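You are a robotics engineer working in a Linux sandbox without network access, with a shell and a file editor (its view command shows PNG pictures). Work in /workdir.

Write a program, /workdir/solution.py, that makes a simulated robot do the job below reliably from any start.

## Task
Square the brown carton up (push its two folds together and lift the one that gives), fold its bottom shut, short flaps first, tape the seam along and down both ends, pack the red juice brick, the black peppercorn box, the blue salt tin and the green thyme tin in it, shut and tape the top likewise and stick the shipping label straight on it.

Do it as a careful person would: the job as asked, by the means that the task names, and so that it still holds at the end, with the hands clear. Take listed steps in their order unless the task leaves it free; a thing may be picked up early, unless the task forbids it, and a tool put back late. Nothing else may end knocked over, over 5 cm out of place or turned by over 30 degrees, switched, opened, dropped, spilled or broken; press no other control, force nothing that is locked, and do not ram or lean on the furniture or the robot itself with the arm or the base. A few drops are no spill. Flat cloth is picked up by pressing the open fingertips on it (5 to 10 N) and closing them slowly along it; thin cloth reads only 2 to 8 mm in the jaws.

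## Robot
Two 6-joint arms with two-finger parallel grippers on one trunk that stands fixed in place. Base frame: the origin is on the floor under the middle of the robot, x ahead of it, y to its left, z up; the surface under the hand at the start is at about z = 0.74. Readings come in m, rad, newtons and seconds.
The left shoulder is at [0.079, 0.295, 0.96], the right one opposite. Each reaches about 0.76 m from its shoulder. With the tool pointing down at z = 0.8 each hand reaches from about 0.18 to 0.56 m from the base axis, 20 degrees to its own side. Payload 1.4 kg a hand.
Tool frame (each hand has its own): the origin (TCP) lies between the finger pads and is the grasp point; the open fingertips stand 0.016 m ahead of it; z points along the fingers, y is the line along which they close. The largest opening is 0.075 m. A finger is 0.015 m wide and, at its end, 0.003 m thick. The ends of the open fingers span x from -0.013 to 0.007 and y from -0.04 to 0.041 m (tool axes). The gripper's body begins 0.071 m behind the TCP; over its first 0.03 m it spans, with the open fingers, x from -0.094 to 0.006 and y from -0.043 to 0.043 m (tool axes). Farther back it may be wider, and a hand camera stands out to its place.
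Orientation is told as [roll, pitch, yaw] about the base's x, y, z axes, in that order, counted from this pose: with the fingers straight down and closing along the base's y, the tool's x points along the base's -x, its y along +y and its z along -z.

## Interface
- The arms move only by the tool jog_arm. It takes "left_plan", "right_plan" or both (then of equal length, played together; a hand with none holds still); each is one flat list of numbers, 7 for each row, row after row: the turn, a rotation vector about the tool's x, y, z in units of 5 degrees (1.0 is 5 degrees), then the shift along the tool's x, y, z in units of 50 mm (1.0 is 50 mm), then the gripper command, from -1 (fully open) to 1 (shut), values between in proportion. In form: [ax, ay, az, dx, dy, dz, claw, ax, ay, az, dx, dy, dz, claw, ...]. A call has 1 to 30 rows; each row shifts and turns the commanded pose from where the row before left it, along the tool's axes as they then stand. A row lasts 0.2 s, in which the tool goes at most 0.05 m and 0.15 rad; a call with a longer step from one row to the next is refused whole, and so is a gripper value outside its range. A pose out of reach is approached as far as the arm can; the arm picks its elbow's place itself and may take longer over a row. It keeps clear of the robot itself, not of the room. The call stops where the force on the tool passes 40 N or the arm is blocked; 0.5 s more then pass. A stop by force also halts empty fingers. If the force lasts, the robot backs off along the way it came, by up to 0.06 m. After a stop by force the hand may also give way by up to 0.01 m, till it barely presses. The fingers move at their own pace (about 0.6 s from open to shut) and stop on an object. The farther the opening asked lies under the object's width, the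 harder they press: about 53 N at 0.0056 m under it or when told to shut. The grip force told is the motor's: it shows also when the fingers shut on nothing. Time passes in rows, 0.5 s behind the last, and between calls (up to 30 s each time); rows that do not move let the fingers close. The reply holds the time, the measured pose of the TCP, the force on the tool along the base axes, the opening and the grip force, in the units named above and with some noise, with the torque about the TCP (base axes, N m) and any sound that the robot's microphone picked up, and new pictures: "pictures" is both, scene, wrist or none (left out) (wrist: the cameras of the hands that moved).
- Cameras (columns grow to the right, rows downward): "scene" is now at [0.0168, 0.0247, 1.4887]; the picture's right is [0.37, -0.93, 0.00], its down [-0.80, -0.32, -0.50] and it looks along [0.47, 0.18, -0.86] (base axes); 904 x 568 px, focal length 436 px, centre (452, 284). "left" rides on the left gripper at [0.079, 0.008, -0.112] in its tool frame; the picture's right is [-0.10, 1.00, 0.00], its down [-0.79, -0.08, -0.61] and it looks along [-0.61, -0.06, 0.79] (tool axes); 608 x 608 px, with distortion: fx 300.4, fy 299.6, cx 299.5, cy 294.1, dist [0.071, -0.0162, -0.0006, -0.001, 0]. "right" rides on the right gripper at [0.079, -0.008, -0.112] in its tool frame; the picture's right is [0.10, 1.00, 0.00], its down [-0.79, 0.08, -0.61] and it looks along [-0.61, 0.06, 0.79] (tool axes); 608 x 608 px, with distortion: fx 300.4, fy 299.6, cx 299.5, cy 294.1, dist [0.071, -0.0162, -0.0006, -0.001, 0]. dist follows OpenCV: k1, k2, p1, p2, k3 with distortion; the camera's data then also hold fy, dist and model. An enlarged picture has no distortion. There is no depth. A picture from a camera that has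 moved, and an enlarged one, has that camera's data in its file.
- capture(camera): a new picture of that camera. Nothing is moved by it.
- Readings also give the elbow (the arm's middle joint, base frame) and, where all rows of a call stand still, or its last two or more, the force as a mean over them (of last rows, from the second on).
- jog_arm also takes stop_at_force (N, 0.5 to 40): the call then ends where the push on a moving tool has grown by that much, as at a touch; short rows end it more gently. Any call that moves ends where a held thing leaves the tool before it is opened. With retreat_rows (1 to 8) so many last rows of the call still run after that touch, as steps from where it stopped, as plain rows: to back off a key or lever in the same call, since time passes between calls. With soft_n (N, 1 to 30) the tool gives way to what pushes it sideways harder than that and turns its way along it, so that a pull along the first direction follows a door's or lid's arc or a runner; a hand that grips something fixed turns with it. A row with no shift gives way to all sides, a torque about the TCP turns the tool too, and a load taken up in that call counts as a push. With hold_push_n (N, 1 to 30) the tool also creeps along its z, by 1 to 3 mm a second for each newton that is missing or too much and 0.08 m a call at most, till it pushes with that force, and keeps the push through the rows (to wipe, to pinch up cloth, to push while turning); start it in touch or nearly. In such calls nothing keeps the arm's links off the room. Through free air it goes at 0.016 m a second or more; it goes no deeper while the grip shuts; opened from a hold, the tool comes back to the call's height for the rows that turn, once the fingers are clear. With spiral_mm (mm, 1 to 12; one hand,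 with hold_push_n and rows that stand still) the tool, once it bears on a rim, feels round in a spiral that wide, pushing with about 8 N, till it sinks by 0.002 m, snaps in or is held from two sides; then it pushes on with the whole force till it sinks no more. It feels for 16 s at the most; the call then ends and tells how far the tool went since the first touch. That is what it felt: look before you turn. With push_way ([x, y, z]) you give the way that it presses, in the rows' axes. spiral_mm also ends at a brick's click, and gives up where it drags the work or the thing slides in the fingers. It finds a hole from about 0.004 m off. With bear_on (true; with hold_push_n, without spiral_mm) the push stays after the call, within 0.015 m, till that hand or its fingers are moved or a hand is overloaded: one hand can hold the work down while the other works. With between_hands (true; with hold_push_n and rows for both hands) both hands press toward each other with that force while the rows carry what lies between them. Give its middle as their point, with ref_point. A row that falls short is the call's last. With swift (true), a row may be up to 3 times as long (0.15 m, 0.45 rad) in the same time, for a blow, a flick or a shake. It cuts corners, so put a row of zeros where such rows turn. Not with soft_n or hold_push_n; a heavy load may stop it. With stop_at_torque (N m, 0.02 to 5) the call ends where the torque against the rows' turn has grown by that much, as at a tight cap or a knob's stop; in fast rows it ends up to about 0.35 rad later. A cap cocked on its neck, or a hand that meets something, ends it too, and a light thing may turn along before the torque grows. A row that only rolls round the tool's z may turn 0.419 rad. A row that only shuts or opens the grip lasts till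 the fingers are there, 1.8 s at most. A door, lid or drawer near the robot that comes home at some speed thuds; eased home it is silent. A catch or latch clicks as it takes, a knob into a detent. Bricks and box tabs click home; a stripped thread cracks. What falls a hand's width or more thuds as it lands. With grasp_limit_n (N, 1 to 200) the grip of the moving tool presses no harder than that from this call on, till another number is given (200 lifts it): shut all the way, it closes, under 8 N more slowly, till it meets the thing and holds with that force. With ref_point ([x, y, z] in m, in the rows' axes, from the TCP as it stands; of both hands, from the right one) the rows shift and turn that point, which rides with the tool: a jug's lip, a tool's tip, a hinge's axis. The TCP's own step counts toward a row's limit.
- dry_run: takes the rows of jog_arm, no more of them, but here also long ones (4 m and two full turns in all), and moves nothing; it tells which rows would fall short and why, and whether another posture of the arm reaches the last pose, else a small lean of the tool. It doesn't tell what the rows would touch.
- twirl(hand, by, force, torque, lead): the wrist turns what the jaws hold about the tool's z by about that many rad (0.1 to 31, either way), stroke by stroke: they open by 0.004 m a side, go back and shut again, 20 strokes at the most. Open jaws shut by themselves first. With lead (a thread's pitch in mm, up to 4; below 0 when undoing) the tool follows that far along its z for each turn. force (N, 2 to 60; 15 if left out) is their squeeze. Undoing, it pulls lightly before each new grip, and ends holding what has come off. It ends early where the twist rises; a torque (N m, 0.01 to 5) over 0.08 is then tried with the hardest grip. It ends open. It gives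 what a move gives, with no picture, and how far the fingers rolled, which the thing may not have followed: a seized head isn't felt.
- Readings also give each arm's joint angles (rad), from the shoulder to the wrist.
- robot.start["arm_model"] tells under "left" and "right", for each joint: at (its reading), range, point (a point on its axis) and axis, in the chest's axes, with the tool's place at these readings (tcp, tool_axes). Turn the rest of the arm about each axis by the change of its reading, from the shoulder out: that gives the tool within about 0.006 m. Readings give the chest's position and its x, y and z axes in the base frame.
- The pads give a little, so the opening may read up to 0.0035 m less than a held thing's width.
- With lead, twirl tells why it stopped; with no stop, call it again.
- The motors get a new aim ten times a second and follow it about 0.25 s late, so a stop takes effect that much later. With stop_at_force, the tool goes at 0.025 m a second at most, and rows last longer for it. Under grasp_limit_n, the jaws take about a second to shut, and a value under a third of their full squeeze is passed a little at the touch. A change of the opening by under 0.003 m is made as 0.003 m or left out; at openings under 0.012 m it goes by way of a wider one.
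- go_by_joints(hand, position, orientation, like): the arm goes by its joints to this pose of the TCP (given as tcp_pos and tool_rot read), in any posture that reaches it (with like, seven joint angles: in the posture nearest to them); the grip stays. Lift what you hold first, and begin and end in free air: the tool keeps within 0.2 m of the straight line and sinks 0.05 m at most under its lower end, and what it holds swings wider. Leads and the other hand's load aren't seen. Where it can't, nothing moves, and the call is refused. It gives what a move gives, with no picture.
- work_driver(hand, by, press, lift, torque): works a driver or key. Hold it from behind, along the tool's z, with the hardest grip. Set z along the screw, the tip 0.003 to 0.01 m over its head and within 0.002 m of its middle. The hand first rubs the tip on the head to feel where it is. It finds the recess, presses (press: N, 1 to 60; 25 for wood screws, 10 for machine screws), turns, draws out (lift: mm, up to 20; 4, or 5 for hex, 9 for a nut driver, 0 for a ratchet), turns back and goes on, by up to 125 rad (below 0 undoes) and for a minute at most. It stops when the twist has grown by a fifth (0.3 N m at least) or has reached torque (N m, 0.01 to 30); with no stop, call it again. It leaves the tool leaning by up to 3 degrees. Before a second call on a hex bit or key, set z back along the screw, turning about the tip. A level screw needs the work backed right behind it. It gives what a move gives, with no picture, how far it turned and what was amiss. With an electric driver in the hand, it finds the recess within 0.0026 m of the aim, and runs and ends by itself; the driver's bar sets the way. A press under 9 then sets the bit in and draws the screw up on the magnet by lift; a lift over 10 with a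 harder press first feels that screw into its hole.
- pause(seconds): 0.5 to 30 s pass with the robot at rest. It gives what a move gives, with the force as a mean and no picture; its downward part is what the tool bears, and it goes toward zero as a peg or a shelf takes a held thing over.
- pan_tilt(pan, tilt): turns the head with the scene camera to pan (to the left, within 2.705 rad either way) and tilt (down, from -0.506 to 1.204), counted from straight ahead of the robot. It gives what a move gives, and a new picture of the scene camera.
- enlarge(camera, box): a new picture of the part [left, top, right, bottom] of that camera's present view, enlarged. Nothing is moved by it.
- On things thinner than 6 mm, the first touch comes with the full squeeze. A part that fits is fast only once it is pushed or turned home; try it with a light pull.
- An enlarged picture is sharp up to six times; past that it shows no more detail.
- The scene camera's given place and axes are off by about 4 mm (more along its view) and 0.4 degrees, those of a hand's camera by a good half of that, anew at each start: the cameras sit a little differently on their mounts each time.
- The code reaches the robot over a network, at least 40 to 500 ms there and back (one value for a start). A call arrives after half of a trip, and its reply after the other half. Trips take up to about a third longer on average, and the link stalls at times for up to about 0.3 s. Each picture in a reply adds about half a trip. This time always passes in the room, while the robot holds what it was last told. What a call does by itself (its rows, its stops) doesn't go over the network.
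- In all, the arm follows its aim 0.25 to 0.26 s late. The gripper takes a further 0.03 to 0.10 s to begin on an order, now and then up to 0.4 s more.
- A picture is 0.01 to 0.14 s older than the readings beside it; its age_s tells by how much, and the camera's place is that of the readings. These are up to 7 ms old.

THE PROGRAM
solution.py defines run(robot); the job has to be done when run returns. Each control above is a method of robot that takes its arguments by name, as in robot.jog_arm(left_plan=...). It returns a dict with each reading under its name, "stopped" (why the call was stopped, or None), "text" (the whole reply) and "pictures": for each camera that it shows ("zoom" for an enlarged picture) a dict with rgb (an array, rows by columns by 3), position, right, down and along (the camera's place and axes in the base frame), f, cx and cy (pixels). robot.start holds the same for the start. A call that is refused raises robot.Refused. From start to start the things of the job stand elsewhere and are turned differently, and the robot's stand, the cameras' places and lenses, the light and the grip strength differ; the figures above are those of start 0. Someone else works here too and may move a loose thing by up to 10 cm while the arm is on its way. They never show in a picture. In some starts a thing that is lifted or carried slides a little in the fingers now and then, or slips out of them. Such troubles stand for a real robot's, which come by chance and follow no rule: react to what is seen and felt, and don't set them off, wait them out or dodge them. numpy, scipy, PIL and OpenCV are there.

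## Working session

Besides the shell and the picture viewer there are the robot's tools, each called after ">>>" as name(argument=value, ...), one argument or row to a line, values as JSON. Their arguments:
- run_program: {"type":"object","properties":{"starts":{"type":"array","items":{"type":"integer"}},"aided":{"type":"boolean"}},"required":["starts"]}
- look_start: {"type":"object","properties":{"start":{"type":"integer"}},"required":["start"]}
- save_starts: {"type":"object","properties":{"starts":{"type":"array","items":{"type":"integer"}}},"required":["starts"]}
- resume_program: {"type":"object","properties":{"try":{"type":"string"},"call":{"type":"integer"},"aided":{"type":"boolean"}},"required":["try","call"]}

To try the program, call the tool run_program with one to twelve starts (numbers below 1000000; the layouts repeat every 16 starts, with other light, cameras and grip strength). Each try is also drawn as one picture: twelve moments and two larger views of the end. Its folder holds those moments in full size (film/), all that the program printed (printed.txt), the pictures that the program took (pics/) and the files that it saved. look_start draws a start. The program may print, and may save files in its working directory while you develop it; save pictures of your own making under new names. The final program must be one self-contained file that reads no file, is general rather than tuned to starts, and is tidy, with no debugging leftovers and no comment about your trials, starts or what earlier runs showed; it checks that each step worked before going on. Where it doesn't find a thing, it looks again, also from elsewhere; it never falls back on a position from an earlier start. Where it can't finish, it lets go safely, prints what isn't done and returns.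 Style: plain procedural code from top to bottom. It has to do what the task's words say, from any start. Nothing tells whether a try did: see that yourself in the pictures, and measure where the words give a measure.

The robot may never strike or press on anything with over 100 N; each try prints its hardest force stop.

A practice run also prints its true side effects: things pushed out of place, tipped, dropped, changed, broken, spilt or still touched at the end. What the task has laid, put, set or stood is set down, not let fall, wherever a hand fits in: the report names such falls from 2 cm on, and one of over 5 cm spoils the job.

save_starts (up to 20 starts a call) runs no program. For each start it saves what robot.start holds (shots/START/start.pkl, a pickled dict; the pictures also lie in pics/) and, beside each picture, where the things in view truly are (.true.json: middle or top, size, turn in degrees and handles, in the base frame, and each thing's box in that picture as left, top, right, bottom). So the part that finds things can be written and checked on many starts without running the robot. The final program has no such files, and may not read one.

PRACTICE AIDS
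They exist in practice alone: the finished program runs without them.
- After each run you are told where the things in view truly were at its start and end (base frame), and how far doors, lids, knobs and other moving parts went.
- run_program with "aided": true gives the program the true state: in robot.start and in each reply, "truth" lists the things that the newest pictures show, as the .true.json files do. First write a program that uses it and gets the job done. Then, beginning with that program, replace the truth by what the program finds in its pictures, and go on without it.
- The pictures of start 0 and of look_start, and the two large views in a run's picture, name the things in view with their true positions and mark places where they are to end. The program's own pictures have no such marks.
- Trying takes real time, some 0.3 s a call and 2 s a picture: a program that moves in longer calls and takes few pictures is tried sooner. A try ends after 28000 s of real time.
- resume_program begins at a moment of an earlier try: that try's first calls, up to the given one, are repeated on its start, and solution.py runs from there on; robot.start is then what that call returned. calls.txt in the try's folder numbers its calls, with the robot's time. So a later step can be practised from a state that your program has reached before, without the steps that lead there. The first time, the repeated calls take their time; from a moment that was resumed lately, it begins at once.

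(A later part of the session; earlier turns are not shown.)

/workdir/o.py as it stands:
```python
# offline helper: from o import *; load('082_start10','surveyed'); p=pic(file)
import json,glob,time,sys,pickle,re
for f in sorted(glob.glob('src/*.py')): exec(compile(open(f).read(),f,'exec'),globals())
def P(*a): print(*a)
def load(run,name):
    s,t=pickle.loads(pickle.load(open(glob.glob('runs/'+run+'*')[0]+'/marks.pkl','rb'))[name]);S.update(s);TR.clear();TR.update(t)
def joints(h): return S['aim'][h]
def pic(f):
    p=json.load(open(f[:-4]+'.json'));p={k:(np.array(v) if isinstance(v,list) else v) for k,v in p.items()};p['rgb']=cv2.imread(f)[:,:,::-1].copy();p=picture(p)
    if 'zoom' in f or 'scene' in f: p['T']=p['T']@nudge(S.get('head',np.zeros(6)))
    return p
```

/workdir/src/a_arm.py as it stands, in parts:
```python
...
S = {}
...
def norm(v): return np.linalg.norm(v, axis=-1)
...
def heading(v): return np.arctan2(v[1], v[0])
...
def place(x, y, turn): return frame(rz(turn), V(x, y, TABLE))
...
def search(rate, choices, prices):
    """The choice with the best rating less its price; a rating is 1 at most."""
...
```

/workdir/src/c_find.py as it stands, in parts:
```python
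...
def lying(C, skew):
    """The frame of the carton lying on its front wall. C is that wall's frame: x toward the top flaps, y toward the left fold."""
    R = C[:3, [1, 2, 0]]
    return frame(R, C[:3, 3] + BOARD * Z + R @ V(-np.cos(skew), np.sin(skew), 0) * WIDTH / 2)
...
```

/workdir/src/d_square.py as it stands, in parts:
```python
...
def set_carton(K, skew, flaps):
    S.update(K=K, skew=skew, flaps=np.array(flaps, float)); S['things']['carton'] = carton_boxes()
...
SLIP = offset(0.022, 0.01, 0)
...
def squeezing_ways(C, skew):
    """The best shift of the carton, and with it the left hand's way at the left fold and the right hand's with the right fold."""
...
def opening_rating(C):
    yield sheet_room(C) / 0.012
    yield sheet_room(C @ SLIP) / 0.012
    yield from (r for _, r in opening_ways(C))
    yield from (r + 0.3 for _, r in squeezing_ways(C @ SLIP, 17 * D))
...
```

>>> run_program(
  starts=[0,1,2,3,4,6,7,8,9,12,13,14],
  aided=true,
)

```text
start 0: the program ran to its end; ended at 140 s after 89 calls; force stops 0; side effects: none; picture: runs/083_start0/film.png
truly, at the start (base frame, m): brown carton middle [0.449, -0.025, 0.742], turned -124.0 degrees; red juice brick middle [0.367, 0.168, 0.758], turned -97.0 degrees; brown carton inside top [0.41, 0.001, 0.818], turned -124.0 degrees; black peppercorn box middle [0.488, 0.368, 0.755], turned 29.0 degrees; blue salt tin middle [0.378, 0.344, 0.76], turned 135.0 degrees; green thyme tin middle [0.45, 0.18, 0.759], turned -50.0 degrees; shipping label middle [0.592, 0.208, 0.815], turned -95.0 degrees; brown carton back bottom flap middle [0.289, -0.098, 0.751], turned to 0.0 degrees (shut 90.0, open 0.0); brown carton back wall middle [0.365, -0.149, 0.751], turned to 178.0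 degrees (shut 90.0, open 0.0); brown carton right bottom flap middle [0.276, -0.125, 0.744], turned to -0.0 degrees (shut 90.0, open 0.0); brown carton front bottom flap middle [0.373, 0.026, 0.742], turned to 0.0 degrees (shut 90.0, open 0.0); brown carton left bottom flap middle [0.394, 0.049, 0.748], turned to 0.0 degrees (shut 90.0, open 0.0); brown carton back top flap middle [0.441, -0.2, 0.751], turned to 0.0 degrees (shut 90.0, open 0.0); brown carton left wall middle [0.466, 0.0, 0.748], turned to 2.0 degrees (shut 90.0, open 0.0); brown carton front top flap middle [0.525, -0.076, 0.742], turned to 0.0 degrees (shut 90.0, open 0.0); brown carton left top flap middle [0.538, -0.049, 0.748], turned to 0.0 degrees (shut 90.0, open 0.0)
truly, at the end (base frame, m): red juice brick middle [0.367, 0.168, 0.758], turned -97.0 degrees; brown carton inside top [0.41, 0.001, 0.818], turned -124.0 degrees; black peppercorn box middle [0.488, 0.368, 0.755], turned 29.0 degrees; blue salt tin middle [0.378, 0.344, 0.76], turned 135.0 degrees; green thyme tin middle [0.45, 0.18, 0.759], turned -50.0 degrees; shipping label middle [0.592, 0.208, 0.815], turned -95.0 degrees; red tape gun middle [0.445, -0.329, 0.769], turned 10.0 degrees; purple shallot pot middle [0.3, -0.57, 0.76], turned 90.0 degrees; blue thyme pot middle [0.375, -0.57, 0.76], turned 90.0 degrees
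truly, parts that move: brown carton back bottom flap turns from 90 (shut) to 0 (open) degrees: 0 at the start, 0 to 0 on the way, 0 at the end; brown carton back wall turns from 90 (shut) to 0 (open) degrees: 178 at the start, 178 to 178 on the way, 178 at the end; brown carton right bottom flap turns from 90 (shut) to 0 (open) degrees: -0 at the start, -0 to -0 on the way, -0 at the end; brown carton front bottom flap turns from 90 (shut) to 0 (open) degrees: 0 at the start, 0 to 0 on the way, 0 at the end; brown carton left bottom flap turns from 90 (shut) to 0 (open) degrees: 0 at the start, 0 to 0 on the way, 0 at the end; brown carton back top flap turns from 90 (shut) to 0 (open) degrees: 0 at the start, 0 to 0 on the way, 0 at the end; brown carton left wall turns from 90 (shut) to 0 (open) degrees: 2 at the start, 2 to 2 on the way, 2 at the end; brown carton front top flap turns from 90 (shut) to 0 (open) degrees: 0 at the start, 0 to 0 on the way, 0 at the end

start 1: the program ran to its end; ended at 119 s after 89 calls; force stops 0; side effects: none; picture: runs/083_start1/film.png
truly, at the start (base frame, m): brown carton middle [0.413, 0.04, 0.742], turned -105.0 degrees; red juice brick middle [0.348, 0.387, 0.758], turned 56.0 degrees; brown carton inside top [0.368, 0.052, 0.818], turned -105.0 degrees; black peppercorn box middle [0.453, 0.229, 0.755], turned -18.0 degrees; blue salt tin middle [0.536, 0.399, 0.76], turned -25.0 degrees; green thyme tin middle [0.343, 0.261, 0.759], turned 39.0 degrees; shipping label middle [0.557, 0.246, 0.815], turned -96.0 degrees; brown carton back bottom flap middle [0.286, -0.081, 0.751], turned to 0.0 degrees (shut 90.0, open 0.0); brown carton front bottom flap middle [0.325, 0.064, 0.742],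 turned to 0.0 degrees (shut 90.0, open 0.0); brown carton left bottom flap middle [0.337, 0.092, 0.748], turned to 0.0 degrees (shut 90.0, open 0.0); brown carton back wall middle [0.375, -0.105, 0.751], turned to 178.0 degrees (shut 90.0, open 0.0); brown carton left wall middle [0.421, 0.069, 0.748], turned to 2.0 degrees (shut 90.0, open 0.0); brown carton back top flap middle [0.463, -0.128, 0.751], turned to 0.0 degrees (shut 90.0, open 0.0); brown carton front top flap middle [0.502, 0.017, 0.742], turned to 0.0 degrees (shut 90.0, open 0.0); brown carton left top flap middle [0.506, 0.047, 0.748], turned to 0.0 degrees (shut 90.0, open 0.0); label feeder middle [0.583, 0.243, 0.777], turned -96.0 degrees
truly, at the end (base frame, m): brown carton middle [0.413, 0.04, 0.742], turned -105.0 degrees; red juice brick middle [0.348, 0.387, 0.758], turned 56.0 degrees; brown carton inside top [0.368, 0.052, 0.818], turned -105.0 degrees; black peppercorn box middle [0.453, 0.229, 0.755], turned -18.0 degrees; blue salt tin middle [0.536, 0.399, 0.76], turned -25.0 degrees; green thyme tin middle [0.343, 0.261, 0.759], turned 39.0 degrees; shipping label middle [0.557, 0.246, 0.815], turned -96.0 degrees; red tape gun middle [0.418, -0.327, 0.769], turned 10.0 degrees; purple shallot pot middle [0.3, -0.52, 0.76], turned 90.0 degrees; blue thyme pot middle [0.375, -0.52, 0.76], turned 90.0 degrees
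truly, parts that move: brown carton back bottom flap turns from 90 (shut) to 0 (open) degrees: 0 at the start, 0 to 0 on the way, 0 at the end; brown carton front bottom flap turns from 90 (shut) to 0 (open) degrees: 0 at the start, 0 to 0 on the way, 0 at the end; brown carton left bottom flap turns from 90 (shut) to 0 (open) degrees: 0 at the start, 0 to 0 on the way, 0 at the end; brown carton back wall turns from 90 (shut) to 0 (open) degrees: 178 at the start, 178 to 178 on the way, 178 at the end; brown carton left wall turns from 90 (shut) to 0 (open) degrees: 2 at the start, 2 to 2 on the way, 2 at the end; brown carton back top flap turns from 90 (shut) to 0 (open) degrees: 0 at the start, 0 to 0 on the way, 0 at the end; brown carton front top flap turns from 90 (shut) to 0 (open) degrees: 0 at the start, 0 to 0 on the way, 0 at the end; brown carton left top flap turns from 90 (shut) to 0 (open) degrees: 0 at the start, 0 to 0 on the way, 0 at the end

start 2: the program ran to its end; ended at 156 s after 105 calls; force stops 0; side effects: none; picture: runs/083_start2/film.png
truly, at the start (base frame, m): brown carton middle [0.368, -0.245, 0.742], turned -166.0 degrees; red juice brick middle [0.421, -0.031, 0.758], turned -65.0 degrees; brown carton inside top [0.357, -0.199, 0.818], turned -166.0 degrees; black peppercorn box middle [0.576, -0.089, 0.755], turned -54.0 degrees; blue salt tin middle [0.504, -0.121, 0.76], turned 34.0 degrees; green thyme tin middle [0.653, -0.038, 0.759], turned 104.0 degrees; shipping label middle [0.627, -0.218, 0.815], turned -128.0 degrees; brown carton left wall middle [0.397, -0.238, 0.748], turned to 2.0 degrees (shut 90.0, open 0.0); brown carton left top flap middle [0.417, -0.323, 0.748], turned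 to 0.0 degrees (shut 90.0, open 0.0); brown carton front top flap middle [0.389, -0.334, 0.742], turned to 0.0 degrees (shut 90.0, open 0.0); brown carton back wall middle [0.222, -0.28, 0.751], turned to 178.0 degrees (shut 90.0, open 0.0); brown carton left bottom flap middle [0.376, -0.153, 0.748], turned to 0.0 degrees (shut 90.0, open 0.0); brown carton front bottom flap middle [0.346, -0.156, 0.742], turned to 0.0 degrees (shut 90.0, open 0.0); brown carton back top flap middle [0.243, -0.369, 0.751], turned to 0.0 degrees (shut 90.0, open 0.0); brown carton back bottom flap middle [0.2, -0.191, 0.751], turned to 0.0 degrees (shut 90.0, open 0.0); label feeder middle [0.647, -0.234, 0.777], turned -128.0 degrees
truly, at the end (base frame, m): brown carton middle [0.368, -0.245, 0.742], turned -166.0 degrees; red juice brick middle [0.421, -0.031, 0.758], turned -65.0 degrees; brown carton inside top [0.357, -0.199, 0.818], turned -166.0 degrees; black peppercorn box middle [0.576, -0.089, 0.755], turned -54.0 degrees; blue salt tin middle [0.504, -0.121, 0.76], turned 34.0 degrees; green thyme tin middle [0.653, -0.038, 0.759], turned 104.0 degrees; shipping label middle [0.627, -0.218, 0.815], turned -128.0 degrees; brown carton back top flap middle [0.243, -0.369, 0.751], turned to 0.0 degrees (shut 90.0, open 0.0); brown carton back wall middle [0.222, -0.28, 0.751], turned to 178.0 degrees (shut 90.0, open 0.0); brown carton front top flap middle [0.389, -0.334, 0.742], turned to 0.0 degrees (shut 90.0, open 0.0); brown carton left top flap middle [0.417, -0.323, 0.748], turned to 0.0 degrees (shut 90.0, open 0.0); brown carton left wall middle [0.397, -0.238, 0.748], turned to 2.0 degrees (shut 90.0, open 0.0); red tape gun middle [0.162, -0.557, 0.769],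 turned -44.0 degrees; leaflet middle [0.539, -0.583, 0.873], turned -138.0 degrees
truly, parts that move: brown carton left wall turns from 90 (shut) to 0 (open) degrees: 2 at the start, 2 to 2 on the way, 2 at the end; brown carton left top flap turns from 90 (shut) to 0 (open) degrees: 0 at the start, 0 to 0 on the way, 0 at the end; brown carton front top flap turns from 90 (shut) to 0 (open) degrees: 0 at the start, 0 to 0 on the way, 0 at the end; brown carton back wall turns from 90 (shut) to 0 (open) degrees: 178 at the start, 178 to 178 on the way, 178 at the end; brown carton left bottom flap turns from 90 (shut) to 0 (open) degrees: 0 at the start, 0 to 0 on the way, 0 at the end; brown carton front bottom flap turns from 90 (shut) to 0 (open) degrees: 0 at the start, 0 to 0 on the way, 0 at the end; brown carton back top flap turns from 90 (shut) to 0 (open) degrees: 0 at the start, 0 to 0 on the way, 0 at the end; brown carton back bottom flap turns from 90 (shut) to 0 (open) degrees: 0 at the start, 0 to 0 on the way, 0 at the end

start 3: the program ran to its end; ended at 129 s after 89 calls; force stops 0; side effects: none; picture: runs/083_start3/film.png
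truly, at the start (base frame, m): brown carton middle [0.394, -0.03, 0.742], turned 7.0 degrees; red juice brick middle [0.422, 0.218, 0.758], turned 29.0 degrees; brown carton inside top [0.399, -0.077, 0.818], turned 7.0 degrees; black peppercorn box middle [0.312, 0.229, 0.755], turned -145.0 degrees; blue salt tin middle [0.492, 0.33, 0.76], turned -139.0 degrees; green thyme tin middle [0.337, 0.319, 0.759], turned -91.0 degrees; shipping label middle [0.535, 0.188, 0.815], turned -89.0 degrees; brown carton left wall middle [0.364, -0.034, 0.748], turned to 2.0 degrees (shut 90.0, open 0.0); brown carton left bottom flap middle [0.374, -0.121, 0.748], turned to 0.0 degrees (shut 90.0, open 0.0); brown carton front bottom flap middle [0.404, -0.121, 0.742], turned to 0.0 degrees (shut 90.0, open 0.0); brown carton left top flap middle [0.354, 0.053, 0.748], turned to 0.0 degrees (shut 90.0, open 0.0); brown carton front top flap middle [0.383, 0.06, 0.742], turned to 0.0 degrees (shut 90.0, open 0.0); brown carton back wall middle [0.543, -0.013, 0.751], turned to 178.0 degrees (shut 90.0, open 0.0); brown carton back bottom flap middle [0.553, -0.104, 0.751], turned to 0.0 degrees (shut 90.0, open 0.0); red tape gun middle [0.455, -0.279, 0.769], turned 5.0 degrees; brown carton back top flap middle [0.532, 0.078, 0.751], turned to 0.0 degrees (shut 90.0, open 0.0)
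truly, at the end (base frame, m): brown carton middle [0.394, -0.03, 0.742], turned 7.0 degrees; red juice brick middle [0.422, 0.218, 0.758], turned 29.0 degrees; brown carton inside top [0.399, -0.077, 0.818], turned 7.0 degrees; black peppercorn box middle [0.312, 0.229, 0.755], turned -145.0 degrees; blue salt tin middle [0.492, 0.33, 0.76], turned -139.0 degrees; green thyme tin middle [0.337, 0.319, 0.759], turned -91.0 degrees; shipping label middle [0.535, 0.188, 0.815], turned -89.0 degrees; red tape gun middle [0.455, -0.279, 0.769], turned 5.0 degrees; purple shallot pot middle [0.3, -0.57, 0.76], turned 90.0 degrees; blue thyme pot middle [0.375, -0.57, 0.76], turned 90.0 degrees
truly, parts that move: brown carton left wall turns from 90 (shut) to 0 (open) degrees: 2 at the start, 2 to 2 on the way, 2 at the end; brown carton left bottom flap turns from 90 (shut) to 0 (open) degrees: 0 at the start, 0 to 0 on the way, 0 at the end; brown carton front bottom flap turns from 90 (shut) to 0 (open) degrees: 0 at the start, 0 to 0 on the way, 0 at the end; brown carton left top flap turns from 90 (shut) to 0 (open) degrees: 0 at the start, 0 to 0 on the way, 0 at the end; brown carton front top flap turns from 90 (shut) to 0 (open) degrees: 0 at the start, 0 to 0 on the way, 0 at the end; brown carton back wall turns from 90 (shut) to 0 (open) degrees: 178 at the start, 178 to 178 on the way, 178 at the end; brown carton back bottom flap turns from 90 (shut) to 0 (open) degrees: 0 at the start, 0 to 0 on the way, 0 at the end; brown carton back top flap turns from 90 (shut) to 0 (open) degrees: 0 at the start, 0 to 0 on the way, 0 at the end

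start 4: the program ran to its end; ended at 156 s after 89 calls; force stops 0; side effects: none; picture: runs/083_start4/film.png
truly, at the start (base frame, m): brown carton middle [0.459, 0.059, 0.742], turned -111.0 degrees; red juice brick middle [0.337, 0.388, 0.758], turned 155.0 degrees; brown carton inside top [0.415, 0.075, 0.818], turned -111.0 degrees; black peppercorn box middle [0.408, 0.307, 0.755], turned 179.0 degrees; blue salt tin middle [0.515, 0.23, 0.76], turned -92.0 degrees; green thyme tin middle [0.543, 0.374, 0.759], turned 81.0 degrees; shipping label middle [0.619, 0.225, 0.815], turned -108.0 degrees; brown carton back bottom flap middle [0.32, -0.049, 0.751], turned to 0.0 degrees (shut 90.0, open 0.0); brown carton back wall middle [0.406, -0.081, 0.751], turned to 178.0 degrees (shut 90.0, open 0.0); brown carton front bottom flap middle [0.374, 0.091, 0.742], turned to 0.0 degrees (shut 90.0, open 0.0); brown carton left bottom flap middle [0.389, 0.118, 0.748], turned to 0.0 degrees (shut 90.0, open 0.0); brown carton left wall middle [0.47, 0.087, 0.748], turned to 2.0 degrees (shut 90.0, open 0.0); brown carton back top flap middle [0.491, -0.114, 0.751], turned to 0.0 degrees (shut 90.0, open 0.0); brown carton front top flap middle [0.545, 0.026, 0.742], turned to 0.0 degrees (shut 90.0, open 0.0); brown carton left top flap middle [0.552, 0.055, 0.748], turned to 0.0 degrees (shut 90.0, open 0.0); label feeder middle [0.644, 0.217, 0.777], turned -108.0 degrees
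truly, at the end (base frame, m): brown carton middle [0.459, 0.059, 0.742], turned -111.0 degrees; red juice brick middle [0.337, 0.388, 0.758], turned 155.0 degrees; brown carton inside top [0.415, 0.075, 0.818], turned -111.0 degrees; black peppercorn box middle [0.408, 0.307, 0.755], turned 179.0 degrees; blue salt tin middle [0.515, 0.23, 0.76], turned -92.0 degrees; green thyme tin middle [0.543, 0.374, 0.759], turned 81.0 degrees; shipping label middle [0.619, 0.225, 0.815], turned -108.0 degrees; purple shallot pot middle [0.35, -0.52, 0.76], turned 90.0 degrees; blue thyme pot middle [0.425, -0.52, 0.76], turned 90.0 degrees; red tape gun middle [0.481, -0.293, 0.769], turned 13.0 degrees; green chives pot middle [0.35, -0.595, 0.76], turned 90.0 degrees
truly, parts that move: brown carton back bottom flap turns from 90 (shut) to 0 (open) degrees: 0 at the start, 0 to 0 on the way, 0 at the end; brown carton back wall turns from 90 (shut) to 0 (open) degrees: 178 at the start, 178 to 178 on the way, 178 at the end; brown carton front bottom flap turns from 90 (shut) to 0 (open) degrees: 0 at the start, 0 to 0 on the way, 0 at the end; brown carton left bottom flap turns from 90 (shut) to 0 (open) degrees: 0 at the start, 0 to 0 on the way, 0 at the end; brown carton left wall turns from 90 (shut) to 0 (open) degrees: 2 at the start, 2 to 2 on the way, 2 at the end; brown carton back top flap turns from 90 (shut) to 0 (open) degrees: 0 at the start, 0 to 0 on the way, 0 at the end; brown carton front top flap turns from 90 (shut) to 0 (open) degrees: 0 at the start, 0 to 0 on the way, 0 at the end; brown carton left top flap turns from 90 (shut) to 0 (open) degrees: 0 at the start, 0 to 0 on the way, 0 at the end

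start 6: the program ran to its end; ended at 133 s after 90 calls; force stops 0; side effects: none; picture: runs/083_start6/film.png
truly, at the start (base frame, m): brown carton middle [0.505, 0.1, 0.742], turned -90.0 degrees; red juice brick middle [0.398, 0.269, 0.758], turned 2.0 degrees; brown carton inside top [0.458, 0.1, 0.818], turned -90.0 degrees; black peppercorn box middle [0.41, 0.37, 0.755], turned 0.0 degrees; blue salt tin middle [0.594, 0.443, 0.76], turned -133.0 degrees; green thyme tin middle [0.488, 0.39, 0.759], turned -179.0 degrees; shipping label middle [0.65, 0.3, 0.815], turned -90.0 degrees; brown carton back bottom flap middle [0.414, -0.05, 0.751], turned to 0.0 degrees (shut 90.0, open 0.0); brown carton front bottom flap middle [0.414, 0.1, 0.742], turned to 0.0 degrees (shut 90.0, open 0.0); brown carton left bottom flap middle [0.418, 0.13, 0.748], turned to 0.0 degrees (shut 90.0, open 0.0); brown carton right bottom flap middle [0.418, -0.08, 0.744], turned to -0.0 degrees (shut 90.0, open 0.0); brown carton back wall middle [0.505, -0.05, 0.751], turned to 178.0 degrees (shut 90.0, open 0.0); brown carton left wall middle [0.505, 0.13, 0.748], turned to 2.0 degrees (shut 90.0, open 0.0); brown carton back top flap middle [0.596, -0.05, 0.751], turned to 0.0 degrees (shut 90.0, open 0.0); brown carton left top flap middle [0.592, 0.13, 0.748], turned to 0.0 degrees (shut 90.0, open 0.0); brown carton front top flap middle [0.596, 0.1, 0.742], turned to 0.0 degrees (shut 90.0, open 0.0)
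truly, at the end (base frame, m): red juice brick middle [0.398, 0.269, 0.758], turned 2.0 degrees; brown carton inside top [0.458, 0.1, 0.818], turned -90.0 degrees; black peppercorn box middle [0.41, 0.37, 0.755], turned 0.0 degrees; blue salt tin middle [0.594, 0.443, 0.76], turned -133.0 degrees; green thyme tin middle [0.488, 0.39, 0.759], turned -179.0 degrees; shipping label middle [0.65, 0.3, 0.815], turned -90.0 degrees; purple shallot pot middle [0.4, -0.47, 0.76], turned 90.0 degrees; blue thyme pot middle [0.475, -0.47, 0.76], turned 90.0 degrees; green chives pot middle [0.4, -0.545, 0.76], turned 90.0 degrees
truly, parts that move: brown carton back bottom flap turns from 90 (shut) to 0 (open) degrees: 0 at the start, 0 to 0 on the way, 0 at the end; brown carton front bottom flap turns from 90 (shut) to 0 (open) degrees: 0 at the start, 0 to 0 on the way, 0 at the end; brown carton left bottom flap turns from 90 (shut) to 0 (open) degrees: 0 at the start, 0 to 0 on the way, 0 at the end; brown carton right bottom flap turns from 90 (shut) to 0 (open) degrees: -0 at the start, -0 to -0 on the way, -0 at the end; brown carton back wall turns from 90 (shut) to 0 (open) degrees: 178 at the start, 178 to 178 on the way, 178 at the end; brown carton left wall turns from 90 (shut) to 0 (open) degrees: 2 at the start, 2 to 2 on the way, 2 at the end; brown carton back top flap turns from 90 (shut) to 0 (open) degrees: 0 at the start, 0 to 0 on the way, 0 at the end; brown carton left top flap turns from 90 (shut) to 0 (open) degrees: 0 at the start, 0 to 0 on the way, 0 at the end

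start 7: the program ran to its end; ended at 153 s after 110 calls; force stops 0; side effects: none; picture: runs/083_start7/film.png
truly, at the start (base frame, m): brown carton middle [0.391, -0.005, 0.742], turned -87.0 degrees; red juice brick middle [0.306, 0.318, 0.758], turned 68.0 degrees; brown carton inside top [0.344, -0.008, 0.818], turned -87.0 degrees; black peppercorn box middle [0.524, 0.302, 0.755], turned 74.0 degrees; blue salt tin middle [0.318, 0.199, 0.76], turned 167.0 degrees; green thyme tin middle [0.189, 0.181, 0.759], turned -144.0 degrees; shipping label middle [0.549, 0.151, 0.815], turned -92.0 degrees; brown carton left bottom flap middle [0.302, 0.021, 0.748], turned to 0.0 degrees (shut 90.0, open 0.0); brown carton front bottom flap middle [0.3, -0.01, 0.742], turned to 0.0 degrees (shut 90.0, open 0.0); brown carton left wall middle [0.39, 0.025, 0.748], turned to 2.0 degrees (shut 90.0, open 0.0); brown carton back bottom flap middle [0.307, -0.159, 0.751], turned to 0.0 degrees (shut 90.0, open 0.0); brown carton back wall middle [0.398, -0.155, 0.751], turned to 178.0 degrees (shut 90.0, open 0.0); brown carton left top flap middle [0.477, 0.029, 0.748], turned to 0.0 degrees (shut 90.0, open 0.0); brown carton front top flap middle [0.482, -0.001, 0.742], turned to 0.0 degrees (shut 90.0, open 0.0); brown carton back top flap middle [0.489, -0.151, 0.751], turned to 0.0 degrees (shut 90.0, open 0.0); label feeder middle [0.575, 0.15, 0.777], turned -92.0 degrees
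truly, at the end (base frame, m): brown carton middle [0.391, -0.005, 0.742], turned -87.0 degrees; red juice brick middle [0.306, 0.318, 0.758], turned 68.0 degrees; brown carton inside top [0.344, -0.008, 0.818], turned -87.0 degrees; black peppercorn box middle [0.524, 0.302, 0.755], turned 74.0 degrees; blue salt tin middle [0.318, 0.199, 0.76], turned 167.0 degrees; green thyme tin middle [0.189, 0.181, 0.759], turned -144.0 degrees; shipping label middle [0.549, 0.151, 0.815], turned -92.0 degrees; red tape gun middle [0.391, -0.364, 0.769], turned 25.0 degrees; blue thyme pot middle [0.325, -0.57, 0.76], turned 90.0 degrees; purple shallot pot middle [0.25, -0.57, 0.76], turned 90.0 degrees
truly, parts that move: brown carton left bottom flap turns from 90 (shut) to 0 (open) degrees: 0 at the start, 0 to 0 on the way, 0 at the end; brown carton front bottom flap turns from 90 (shut) to 0 (open) degrees: 0 at the start, 0 to 0 on the way, 0 at the end; brown carton left wall turns from 90 (shut) to 0 (open) degrees: 2 at the start, 2 to 2 on the way, 2 at the end; brown carton back bottom flap turns from 90 (shut) to 0 (open) degrees: 0 at the start, 0 to 0 on the way, 0 at the end; brown carton back wall turns from 90 (shut) to 0 (open) degrees: 178 at the start, 178 to 178 on the way, 178 at the end; brown carton left top flap turns from 90 (shut) to 0 (open) degrees: 0 at the start, 0 to 0 on the way, 0 at the end; brown carton front top flap turns from 90 (shut) to 0 (open) degrees: 0 at the start, 0 to 0 on the way, 0 at the end; brown carton back top flap turns from 90 (shut) to 0 (open) degrees: 0 at the start, 0 to 0 on the way, 0 at the end

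start 8: the program ran to its end; ended at 148 s after 105 calls; force stops 0; side effects: none; picture: runs/083_start8/film.png
truly, at the start (base frame, m): brown carton middle [0.251, -0.18, 0.742], turned -135.0 degrees; red juice brick middle [0.415, -0.086, 0.758], turned 83.0 degrees; brown carton inside top [0.218, -0.147, 0.818], turned -135.0 degrees; black peppercorn box middle [0.42, 0.15, 0.755], turned -49.0 degrees; blue salt tin middle [0.529, -0.017, 0.76], turned 35.0 degrees; green thyme tin middle [0.366, -0.004, 0.759], turned -91.0 degrees; shipping label middle [0.495, -0.142, 0.815], turned -135.0 degrees; brown carton left bottom flap middle [0.21, -0.097, 0.748], turned to 0.0 degrees (shut 90.0, open 0.0); brown carton front bottom flap middle [0.186, -0.116, 0.742], turned to 0.0 degrees (shut 90.0, open 0.0); brown carton left top flap middle [0.334, -0.221, 0.748], turned to 0.0 degrees (shut 90.0, open 0.0); brown carton front top flap middle [0.316, -0.245, 0.742], turned to 0.0 degrees (shut 90.0, open 0.0); brown carton left wall middle [0.272, -0.159, 0.748], turned to 2.0 degrees (shut 90.0, open 0.0); brown carton back top flap middle [0.21, -0.351, 0.751], turned to 0.0 degrees (shut 90.0, open 0.0); brown carton back wall middle [0.145, -0.286, 0.751], turned to 178.0 degrees (shut 90.0, open 0.0); label feeder middle [0.513, -0.16, 0.777], turned -135.0 degrees; brown carton back bottom flap middle [0.08, -0.222, 0.751], turned to 0.0 degrees (shut 90.0, open 0.0)
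truly, at the end (base frame, m): brown carton middle [0.251, -0.18, 0.742], turned -135.0 degrees; red juice brick middle [0.415, -0.086, 0.758], turned 83.0 degrees; brown carton inside top [0.218, -0.147, 0.818], turned -135.0 degrees; black peppercorn box middle [0.42, 0.15, 0.755], turned -49.0 degrees; blue salt tin middle [0.529, -0.017, 0.76], turned 35.0 degrees; green thyme tin middle [0.366, -0.004, 0.759], turned -91.0 degrees; shipping label middle [0.495, -0.142, 0.815], turned -135.0 degrees; leaflet middle [0.455, -0.533, 0.873], turned -135.0 degrees; brown carton back top flap middle [0.21, -0.351, 0.751], turned to 0.0 degrees (shut 90.0, open 0.0); brown carton front top flap middle [0.316, -0.245, 0.742], turned to 0.0 degrees (shut 90.0, open 0.0); brown carton left top flap middle [0.334, -0.221, 0.748], turned to 0.0 degrees (shut 90.0, open 0.0); brown carton back wall middle [0.145, -0.286, 0.751], turned to 178.0 degrees (shut 90.0, open 0.0)
truly, parts that move: brown carton left bottom flap turns from 90 (shut) to 0 (open) degrees: 0 at the start, 0 to 0 on the way, 0 at the end; brown carton front bottom flap turns from 90 (shut) to 0 (open) degrees: 0 at the start, 0 to 0 on the way, 0 at the end; brown carton left top flap turns from 90 (shut) to 0 (open) degrees: 0 at the start, 0 to 0 on the way, 0 at the end; brown carton front top flap turns from 90 (shut) to 0 (open) degrees: 0 at the start, 0 to 0 on the way, 0 at the end; brown carton left wall turns from 90 (shut) to 0 (open) degrees: 2 at the start, 2 to 2 on the way, 2 at the end; brown carton back top flap turns from 90 (shut) to 0 (open) degrees: 0 at the start, 0 to 0 on the way, 0 at the end; brown carton back wall turns from 90 (shut) to 0 (open) degrees: 178 at the start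, 178 to 178 on the way, 178 at the end; brown carton back bottom flap turns from 90 (shut) to 0 (open) degrees: 0 at the start, 0 to 0 on the way, 0 at the end

start 9: the program ran to its end; ended at 241 s after 114 calls; force stops 0; side effects: none; picture: runs/083_start9/film.png
truly, at the start (base frame, m): brown carton middle [0.251, -0.18, 0.742], turned -135.0 degrees; red juice brick middle [0.53, 0.056, 0.758], turned -106.0 degrees; brown carton inside top [0.218, -0.147, 0.818], turned -135.0 degrees; black peppercorn box middle [0.285, 0.013, 0.755], turned 167.0 degrees; blue salt tin middle [0.408, 0.167, 0.76], turned 38.0 degrees; green thyme tin middle [0.431, -0.234, 0.759], turned 127.0 degrees; shipping label middle [0.495, -0.142, 0.815], turned -135.0 degrees; brown carton left top flap middle [0.334, -0.221, 0.748], turned to 0.0 degrees (shut 90.0, open 0.0); brown carton front top flap middle [0.316, -0.245, 0.742], turned to 0.0 degrees (shut 90.0, open 0.0); brown carton left bottom flap middle [0.21, -0.097, 0.748], turned to 0.0 degrees (shut 90.0, open 0.0); brown carton left wall middle [0.272, -0.159, 0.748], turned to 2.0 degrees (shut 90.0, open 0.0); brown carton back top flap middle [0.21, -0.351, 0.751], turned to 0.0 degrees (shut 90.0, open 0.0); brown carton front bottom flap middle [0.186, -0.116, 0.742], turned to 0.0 degrees (shut 90.0, open 0.0); label feeder middle [0.513, -0.16, 0.777], turned -135.0 degrees; leaflet middle [0.455, -0.533, 0.873], turned -135.0 degrees; brown carton back wall middle [0.145, -0.286, 0.751], turned to 178.0 degrees (shut 90.0, open 0.0)
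truly, at the end (base frame, m): brown carton middle [0.251, -0.18, 0.742], turned -135.0 degrees; red juice brick middle [0.53, 0.056, 0.758], turned -106.0 degrees; brown carton inside top [0.218, -0.147, 0.818], turned -135.0 degrees; black peppercorn box middle [0.285, 0.013, 0.755], turned 167.0 degrees; blue salt tin middle [0.408, 0.167, 0.76], turned 38.0 degrees; green thyme tin middle [0.431, -0.234, 0.759], turned 127.0 degrees; shipping label middle [0.495, -0.142, 0.815], turned -135.0 degrees; leaflet middle [0.455, -0.533, 0.873], turned -135.0 degrees; brown carton back top flap middle [0.21, -0.351, 0.751], turned to 0.0 degrees (shut 90.0, open 0.0); brown carton front top flap middle [0.316, -0.245, 0.742], turned to 0.0 degrees (shut 90.0, open 0.0); brown carton left top flap middle [0.334, -0.221, 0.748], turned to 0.0 degrees (shut 90.0, open 0.0); brown carton back wall middle [0.145, -0.286, 0.751], turned to 178.0 degrees (shut 90.0, open 0.0)
truly, parts that move: brown carton left top flap turns from 90 (shut) to 0 (open) degrees: 0 at the start, 0 to 0 on the way, 0 at the end; brown carton front top flap turns from 90 (shut) to 0 (open) degrees: 0 at the start, 0 to 0 on the way, 0 at the end; brown carton left bottom flap turns from 90 (shut) to 0 (open) degrees: 0 at the start, 0 to 0 on the way, 0 at the end; brown carton left wall turns from 90 (shut) to 0 (open) degrees: 2 at the start, 2 to 2 on the way, 2 at the end; brown carton back top flap turns from 90 (shut) to 0 (open) degrees: 0 at the start, 0 to 0 on the way, 0 at the end; brown carton front bottom flap turns from 90 (shut) to 0 (open) degrees: 0 at the start, 0 to 0 on the way, 0 at the end; brown carton back wall turns from 90 (shut) to 0 (open) degrees: 178 at the start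, 178 to 178 on the way, 178 at the end; brown carton back bottom flap turns from 90 (shut) to 0 (open) degrees: 0 at the start, 0 to 0 on the way, 0 at the end

start 12: the program ran to its end; ended at 166 s after 109 calls; force stops 0; side effects: none; picture: runs/083_start12/film.png
truly, at the start (base frame, m): red juice brick middle [0.296, 0.224, 0.758], turned -56.0 degrees; brown carton inside top [0.408, 0.065, 0.818], turned -108.0 degrees; black peppercorn box middle [0.304, 0.352, 0.755], turned -86.0 degrees; blue salt tin middle [0.446, 0.219, 0.76], turned 30.0 degrees; green thyme tin middle [0.404, 0.384, 0.759], turned -115.0 degrees; shipping label middle [0.531, 0.364, 0.815], turned -115.0 degrees; brown carton back bottom flap middle [0.318, -0.063, 0.751], turned to 0.0 degrees (shut 90.0, open 0.0); brown carton back wall middle [0.405, -0.092, 0.751], turned to 178.0 degrees (shut 90.0, open 0.0); brown carton front bottom flap middle [0.366, 0.079, 0.742], turned to 0.0 degrees (shut 90.0, open 0.0); brown carton left bottom flap middle [0.379, 0.106, 0.748], turned to 0.0 degrees (shut 90.0, open 0.0); brown carton left wall middle [0.462, 0.079, 0.748], turned to 2.0 degrees (shut 90.0, open 0.0); brown carton back top flap middle [0.492, -0.121, 0.751], turned to 0.0 degrees (shut 90.0, open 0.0); label feeder middle [0.554, 0.353, 0.777], turned -115.0 degrees; brown carton front top flap middle [0.539, 0.021, 0.742], turned to 0.0 degrees (shut 90.0, open 0.0); brown carton left top flap middle [0.545, 0.051, 0.748], turned to 0.0 degrees (shut 90.0, open 0.0); red tape gun middle [0.427, -0.3, 0.769], turned 12.0 degrees
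truly, at the end (base frame, m): brown carton middle [0.452, 0.05, 0.742], turned -108.0 degrees; red juice brick middle [0.296, 0.224, 0.758], turned -56.0 degrees; brown carton inside top [0.408, 0.065, 0.818], turned -108.0 degrees; black peppercorn box middle [0.304, 0.352, 0.755], turned -86.0 degrees; blue salt tin middle [0.446, 0.219, 0.76], turned 30.0 degrees; green thyme tin middle [0.404, 0.384, 0.759], turned -115.0 degrees; shipping label middle [0.531, 0.364, 0.815], turned -115.0 degrees; purple shallot pot middle [0.3, -0.52, 0.76], turned 90.0 degrees; red tape gun middle [0.427, -0.3, 0.769], turned 12.0 degrees; blue thyme pot middle [0.375, -0.52, 0.76], turned 90.0 degrees; black vinegar pot middle [0.45, -0.52, 0.76], turned 90.0 degrees; green chives pot middle [0.3, -0.595, 0.76], turned 90.0 degrees
truly, parts that move: brown carton back bottom flap turns from 90 (shut) to 0 (open) degrees: 0 at the start, 0 to 0 on the way, 0 at the end; brown carton back wall turns from 90 (shut) to 0 (open) degrees: 178 at the start, 178 to 178 on the way, 178 at the end; brown carton front bottom flap turns from 90 (shut) to 0 (open) degrees: 0 at the start, 0 to 0 on the way, 0 at the end; brown carton left bottom flap turns from 90 (shut) to 0 (open) degrees: 0 at the start, 0 to 0 on the way, 0 at the end; brown carton left wall turns from 90 (shut) to 0 (open) degrees: 2 at the start, 2 to 2 on the way, 2 at the end; brown carton back top flap turns from 90 (shut) to 0 (open) degrees: 0 at the start, 0 to 0 on the way, 0 at the end; brown carton front top flap turns from 90 (shut) to 0 (open) degrees: 0 at the start, 0 to 0 on the way, 0 at the end; brown carton left top flap turns from 90 (shut) to 0 (open) degrees: 0 at the start, 0 to 0 on the way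, 0 at the end

start 13: the program ran to its end; ended at 128 s after 89 calls; force stops 0; side effects: none; picture: runs/083_start13/film.png
truly, at the start (base frame, m): brown carton middle [0.393, -0.04, 0.742], turned -73.0 degrees; red juice brick middle [0.337, 0.263, 0.758], turned -95.0 degrees; brown carton inside top [0.348, -0.054, 0.818], turned -73.0 degrees; black peppercorn box middle [0.447, 0.246, 0.755], turned -175.0 degrees; blue salt tin middle [0.377, 0.166, 0.76], turned 11.0 degrees; green thyme tin middle [0.439, 0.327, 0.759], turned -46.0 degrees; shipping label middle [0.55, 0.195, 0.815], turned -100.0 degrees; brown carton left bottom flap middle [0.301, -0.036, 0.748], turned to 0.0 degrees (shut 90.0, open 0.0); brown carton front bottom flap middle [0.306, -0.066, 0.742], turned to 0.0 degrees (shut 90.0, open 0.0); brown carton left wall middle [0.385, -0.011, 0.748], turned to 2.0 degrees (shut 90.0, open 0.0); brown carton back bottom flap middle [0.349, -0.21, 0.751], turned to 0.0 degrees (shut 90.0, open 0.0); brown carton left top flap middle [0.469, 0.013, 0.748], turned to 0.0 degrees (shut 90.0, open 0.0); brown carton back wall middle [0.436, -0.184, 0.751], turned to 178.0 degrees (shut 90.0, open 0.0); brown carton front top flap middle [0.481, -0.014, 0.742], turned to 0.0 degrees (shut 90.0, open 0.0); label feeder middle [0.576, 0.19, 0.777], turned -100.0 degrees; brown carton back top flap middle [0.524, -0.158, 0.751], turned to 0.0 degrees (shut 90.0, open 0.0)
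truly, at the end (base frame, m): red juice brick middle [0.337, 0.263, 0.758], turned -95.0 degrees; brown carton inside top [0.348, -0.054, 0.818], turned -73.0 degrees; black peppercorn box middle [0.447, 0.246, 0.755], turned -175.0 degrees; blue salt tin middle [0.377, 0.166, 0.76], turned 11.0 degrees; green thyme tin middle [0.439, 0.327, 0.759], turned -46.0 degrees; shipping label middle [0.55, 0.195, 0.815], turned -100.0 degrees; red tape gun middle [0.417, -0.395, 0.769], turned 15.0 degrees; brown carton back bottom flap middle [0.349, -0.21, 0.751], turned to 0.0 degrees (shut 90.0, open 0.0); purple shallot pot middle [0.3, -0.57, 0.76], turned 90.0 degrees; blue thyme pot middle [0.375, -0.57, 0.76], turned 90.0 degrees
truly, parts that move: brown carton left bottom flap turns from 90 (shut) to 0 (open) degrees: 0 at the start, 0 to 0 on the way, 0 at the end; brown carton front bottom flap turns from 90 (shut) to 0 (open) degrees: 0 at the start, 0 to 0 on the way, 0 at the end; brown carton left wall turns from 90 (shut) to 0 (open) degrees: 2 at the start, 2 to 2 on the way, 2 at the end; brown carton back bottom flap turns from 90 (shut) to 0 (open) degrees: 0 at the start, 0 to 0 on the way, 0 at the end; brown carton left top flap turns from 90 (shut) to 0 (open) degrees: 0 at the start, 0 to 0 on the way, 0 at the end; brown carton back wall turns from 90 (shut) to 0 (open) degrees: 178 at the start, 178 to 178 on the way, 178 at the end; brown carton front top flap turns from 90 (shut) to 0 (open) degrees: 0 at the start, 0 to 0 on the way, 0 at the end; brown carton back top flap turns from 90 (shut) to 0 (open) degrees: 0 at the start, 0 to 0 on the way, 0 at the end

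start 14: the program ran to its end; ended at 131 s after 89 calls; force stops 0; side effects: none; picture: runs/083_start14/film.png
truly, at the start (base frame, m): brown carton middle [0.507, 0.003, 0.742], turned -91.0 degrees; red juice brick middle [0.379, 0.316, 0.758], turned 0.0 degrees; brown carton inside top [0.46, 0.004, 0.818], turned -91.0 degrees; black peppercorn box middle [0.57, 0.315, 0.755], turned -3.0 degrees; blue salt tin middle [0.445, 0.171, 0.76], turned -84.0 degrees; green thyme tin middle [0.563, 0.219, 0.759], turned -60.0 degrees; shipping label middle [0.651, 0.18, 0.815], turned -87.0 degrees; brown carton front bottom flap middle [0.416, 0.004, 0.742], turned to 0.0 degrees (shut 90.0, open 0.0); brown carton left bottom flap middle [0.42, 0.034, 0.748], turned to 0.0 degrees (shut 90.0, open 0.0); brown carton back bottom flap middle [0.414, -0.146, 0.751], turned to 0.0 degrees (shut 90.0, open 0.0); brown carton left wall middle [0.508, 0.033, 0.748], turned to 2.0 degrees (shut 90.0, open 0.0); brown carton back wall middle [0.506, -0.147, 0.751], turned to 178.0 degrees (shut 90.0, open 0.0); label feeder middle [0.677, 0.181, 0.777], turned -87.0 degrees; brown carton left top flap middle [0.595, 0.032, 0.748], turned to 0.0 degrees (shut 90.0, open 0.0); brown carton front top flap middle [0.599, 0.002, 0.742], turned to 0.0 degrees (shut 90.0, open 0.0); brown carton back top flap middle [0.597, -0.148, 0.751], turned to 0.0 degrees (shut 90.0, open 0.0)
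truly, at the end (base frame, m): brown carton middle [0.507, 0.003, 0.742], turned -91.0 degrees; red juice brick middle [0.379, 0.316, 0.758], turned 0.0 degrees; brown carton inside top [0.46, 0.004, 0.818], turned -91.0 degrees; black peppercorn box middle [0.57, 0.315, 0.755], turned -3.0 degrees; blue salt tin middle [0.445, 0.171, 0.76], turned -84.0 degrees; green thyme tin middle [0.563, 0.219, 0.759], turned -60.0 degrees; shipping label middle [0.651, 0.18, 0.815], turned -87.0 degrees; purple shallot pot middle [0.4, -0.57, 0.76], turned 90.0 degrees
truly, parts that move: brown carton front bottom flap turns from 90 (shut) to 0 (open) degrees: 0 at the start, 0 to 0 on the way, 0 at the end; brown carton left bottom flap turns from 90 (shut) to 0 (open) degrees: 0 at the start, 0 to 0 on the way, 0 at the end; brown carton back bottom flap turns from 90 (shut) to 0 (open) degrees: 0 at the start, 0 to 0 on the way, 0 at the end; brown carton left wall turns from 90 (shut) to 0 (open) degrees: 2 at the start, 2 to 2 on the way, 2 at the end; brown carton back wall turns from 90 (shut) to 0 (open) degrees: 178 at the start, 178 to 178 on the way, 178 at the end; brown carton left top flap turns from 90 (shut) to 0 (open) degrees: 0 at the start, 0 to 0 on the way, 0 at the end; brown carton front top flap turns from 90 (shut) to 0 (open) degrees: 0 at the start, 0 to 0 on the way, 0 at the end; brown carton back top flap turns from 90 (shut) to 0 (open) degrees: 0 at the start, 0 to 0 on the way, 0 at the end
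```

```bash
cd /workdir && for d in runs/083_*; do echo "$d: $(grep -E '  at (gun|red|blue|green|black|leaflet)|FAILED|MARK' $d/log.txt | sed 's/  */ /g; s/\[ /[/g; s/ \]/]/g; s/ at //; s/\[[^]]*\] -\?[0-9]* err//' | cut -c1-40 | tr '\n' '|')"; done
```

```text
runs/083_start0: leaflet [0.683 -0.231 0.74] 10|gun  [2 3 0] 0.5|red  [0 0 0] 0.6|blue  [-1 0 0] 0|green  [0 0 0] 0|black  [0 1 0] 1.1|MARK surveyed 89|
runs/083_start1: leaflet [0.662 -0.134 0.74] 9|gun  [3 1 0] 0.6|red  [1 -1 0] -1.2|blue  [0 -2 0] 0|green  [1 -1 0] 0|black  [0 -1 0] 0.8|MARK surveyed 89|
runs/083_start12: leaflet [0.666 -0.148 0.74] 1|gun  [3 2 0] 0.8|red  [1 0 0] -0.7|blue  [1 0 0] 0|green  [0 0 0] 0|black  [2 2 0] -0.3|MARK surveyed 109|
runs/083_start13: leaflet [0.704 -0.038 0.74] -3|gun  [1 2 0] 0.9|red  [-2 -1 0] -1.2|blue  [-2 -1 0] 0|green  [-2 -1 0] 0|black  [-2 -1 0] 1.4|MARK surveyed 89|
runs/083_start14: leaflet [0.784 -0.162 0.74] 2|gun  [-1 1 0] 0.8|red  [-2 -1 0] 2.0|blue  [-2 -1 0] 0|green  [-2 -1 0] 0|black  [-2 -1 0] 2.7|MARK surveyed 89|
runs/083_start2: leaflet [0.565 -0.582 0.74] -47|gun  [-1 2 0] 1.5|red  [-3 1 0] 0.4|blue  [-2 0 0] 0|green  [-3 -1 0] 0|black  [-4 0 0] 1.3|MARK surveyed 105|
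runs/083_start3: leaflet [0.681 -0.078 0.74] 0|gun  [0 2 0] 1.2|red  [-1 0 0] -0.4|blue  [-3 -1 0] 0|green  [-2 -1 0] 0|black  [-2 -1 0] 0.2|MARK surveyed 89|
runs/083_start4: leaflet [0.749 -0.1 0.74] -6|gun  [3 2 0] 1.3|red  [0 -1 0] -2.2|blue  [0 -1 0] 0|green  [0 -2 0] 0|black  [0 -1 0] 1.3|MARK surveyed 89|
runs/083_start6: leaflet [0.803 -0.005 0.74] 0|gun  [2 1 0] 0.9|red  [0 -1 0] 1.7|blue  [-1 -2 0] 0|green  [-1 -2 0] 0|black  [1 -2 0] 1.2|MARK surveyed 90|
runs/083_start7: leaflet [0.657 -0.091 0.74] 0|gun  [2 3 0] 0.6|red  [0 0 0] 0.1|blue  [0 0 0] 0|green  [-4 2 0] 0|black  [-1 0 0] -2.9|MARK surveyed 110|
runs/083_start8: leaflet [0.392 -0.467 0.74] -45|gun  [4 -1 0] 1.2|red  [1 0 0] -0.0|blue  [0 0 0] 0|green  [0 0 0] 0|black  [0 -1 0] -1.1|MARK surveyed 105|
runs/083_start9: leaflet  [-64 68 -133] 90.2|FAILED the gun is not to be seen|
```

```bash
cd /workdir && cat > t1.py <<'E'
from o import *
import o
for r in sys.argv[1:]:
    load(r,'surveyed');S['things'].pop('unseen',0);S['things'].pop('gun');C=S['at']['carton'];set_carton(lying(C,2*D),2*D,np.zeros((2,4)));t=time.time()
    spots = [C] + [place(*p) for p in itertools.product(np.arange(0.38, 0.57, 0.02), np.arange(-0.105, 0.13, 0.025), np.arange(-29, 29, 8) * D)]
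    S['quiet']=True
    goal, rating = search(opening_rating, spots, [0] + [0.3 + norm((T - C)[:3, 3]) + 0.1 * norm(T[:3, 0] - C[:3, 0]) for T in spots[1:]])
    G=squeezing_ways(goal@SLIP,17*D)[0][0]
    print(r,np.round(C[:2, 3], 3), round(heading(C[:3, 0]) / D),'->',np.round(goal[:2, 3], 3), round(heading(goal[:3, 0]) / D),np.round(list(opening_rating(goal)),2),np.round(G[:2,3],2),'%.0fs'%(time.time()-t),flush=True)
E
export OMP_NUM_THREADS=1 OPENBLAS_NUM_THREADS=1; (timeout 550 python t1.py 082_start10 082_start11 082_start15 083_start0 083_start1/ 083_start3 > v/1.txt &  timeout 550 python t1.py 083_start4 083_start6 083_start7 083_start12 083_start13 083_start14 > v/2.txt; wait); cat v/1.txt v/2.txt
```

```text
082_start10 [ 0.354 -0.   ] 0 -> [ 0.48 -0.03] -5 [2.92 1.06 0.74 1.   1.   3.68 0.94 1.3 ] [ 0.46 -0.12] 9s
082_start11 [0.404 0.051] 0 -> [ 0.46  -0.005] 11 [5.43 3.8  1.   1.   1.   2.14 1.3  1.3 ] [ 0.46 -0.05] 8s
082_start15 [0.519 0.041] -3 -> [0.519 0.041] -3 [2.22 1.51 1.   1.   1.   2.7  1.26 1.3 ] [ 0.51 -0.03] 1s
083_start0 [ 0.449 -0.024] -34 -> [ 0.48 -0.03] 3 [3.02 1.19 1.   1.   1.   3.23 1.3  1.3 ] [ 0.45 -0.1 ] 9s
083_start4 [0.46  0.058] -21 -> [0.46 0.02] 3 [3.37 1.93 1.   1.   1.   1.54 1.3  1.3 ] [ 0.49 -0.05] 7s
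083_start6 [0.505 0.099] 0 -> [0.505 0.099] 0 [2.95 2.12 1.   1.   1.   2.63 1.01 1.3 ] [0.5  0.01] 1s
083_start7 [ 0.391 -0.004] 3 -> [ 0.48 -0.08] 3 [2.81 0.98 0.4  1.   1.   1.58 0.81 1.3 ] [ 0.44 -0.12] 6s
083_start12 [0.453 0.05 ] -18 -> [0.46  0.045] 3 [2.84 2.01 1.   1.   1.   1.33 1.14 1.14] [0.51 0.01] 3s
083_start13 [ 0.392 -0.04 ] 17 -> [ 0.48  -0.055] 3 [5.61 4.16 1.   1.   1.   2.45 1.3  1.3 ] [ 0.44 -0.1 ] 4s
083_start14 [0.506 0.003] -1 -> [ 0.5  -0.03] 3 [3.06 2.23 1.   1.   1.   1.66 1.3  1.3 ] [ 0.5 -0.1] 3sTraceback (most recent call last):
  File "/workdir/t1.py", line 4, in <module>
    load(r,'surveyed');S['things'].pop('unseen',0);S['things'].pop('gun');C=S['at']['carton'];set_carton(lying(C,2*D),2*D,np.zeros((2,4)));t=time.time()
    ~~~~^^^^^^^^^^^^^^
  File "/workdir/o.py", line 6, in load
    s,t=pickle.loads(pickle.load(open(glob.glob('runs/'+run+'*')[0]+'/marks.pkl','rb'))[name]);S.update(s);TR.clear();TR.update(t)
                                 ~~~~^^^^^^^^^^^^^^^^^^^^^^^^^^^^^^^^^^^^^^^^^^^^^^^^^
NotADirectoryError: [Errno 20] Not a directory: 'runs/083_start1/log.txt/marks.pkl'
```

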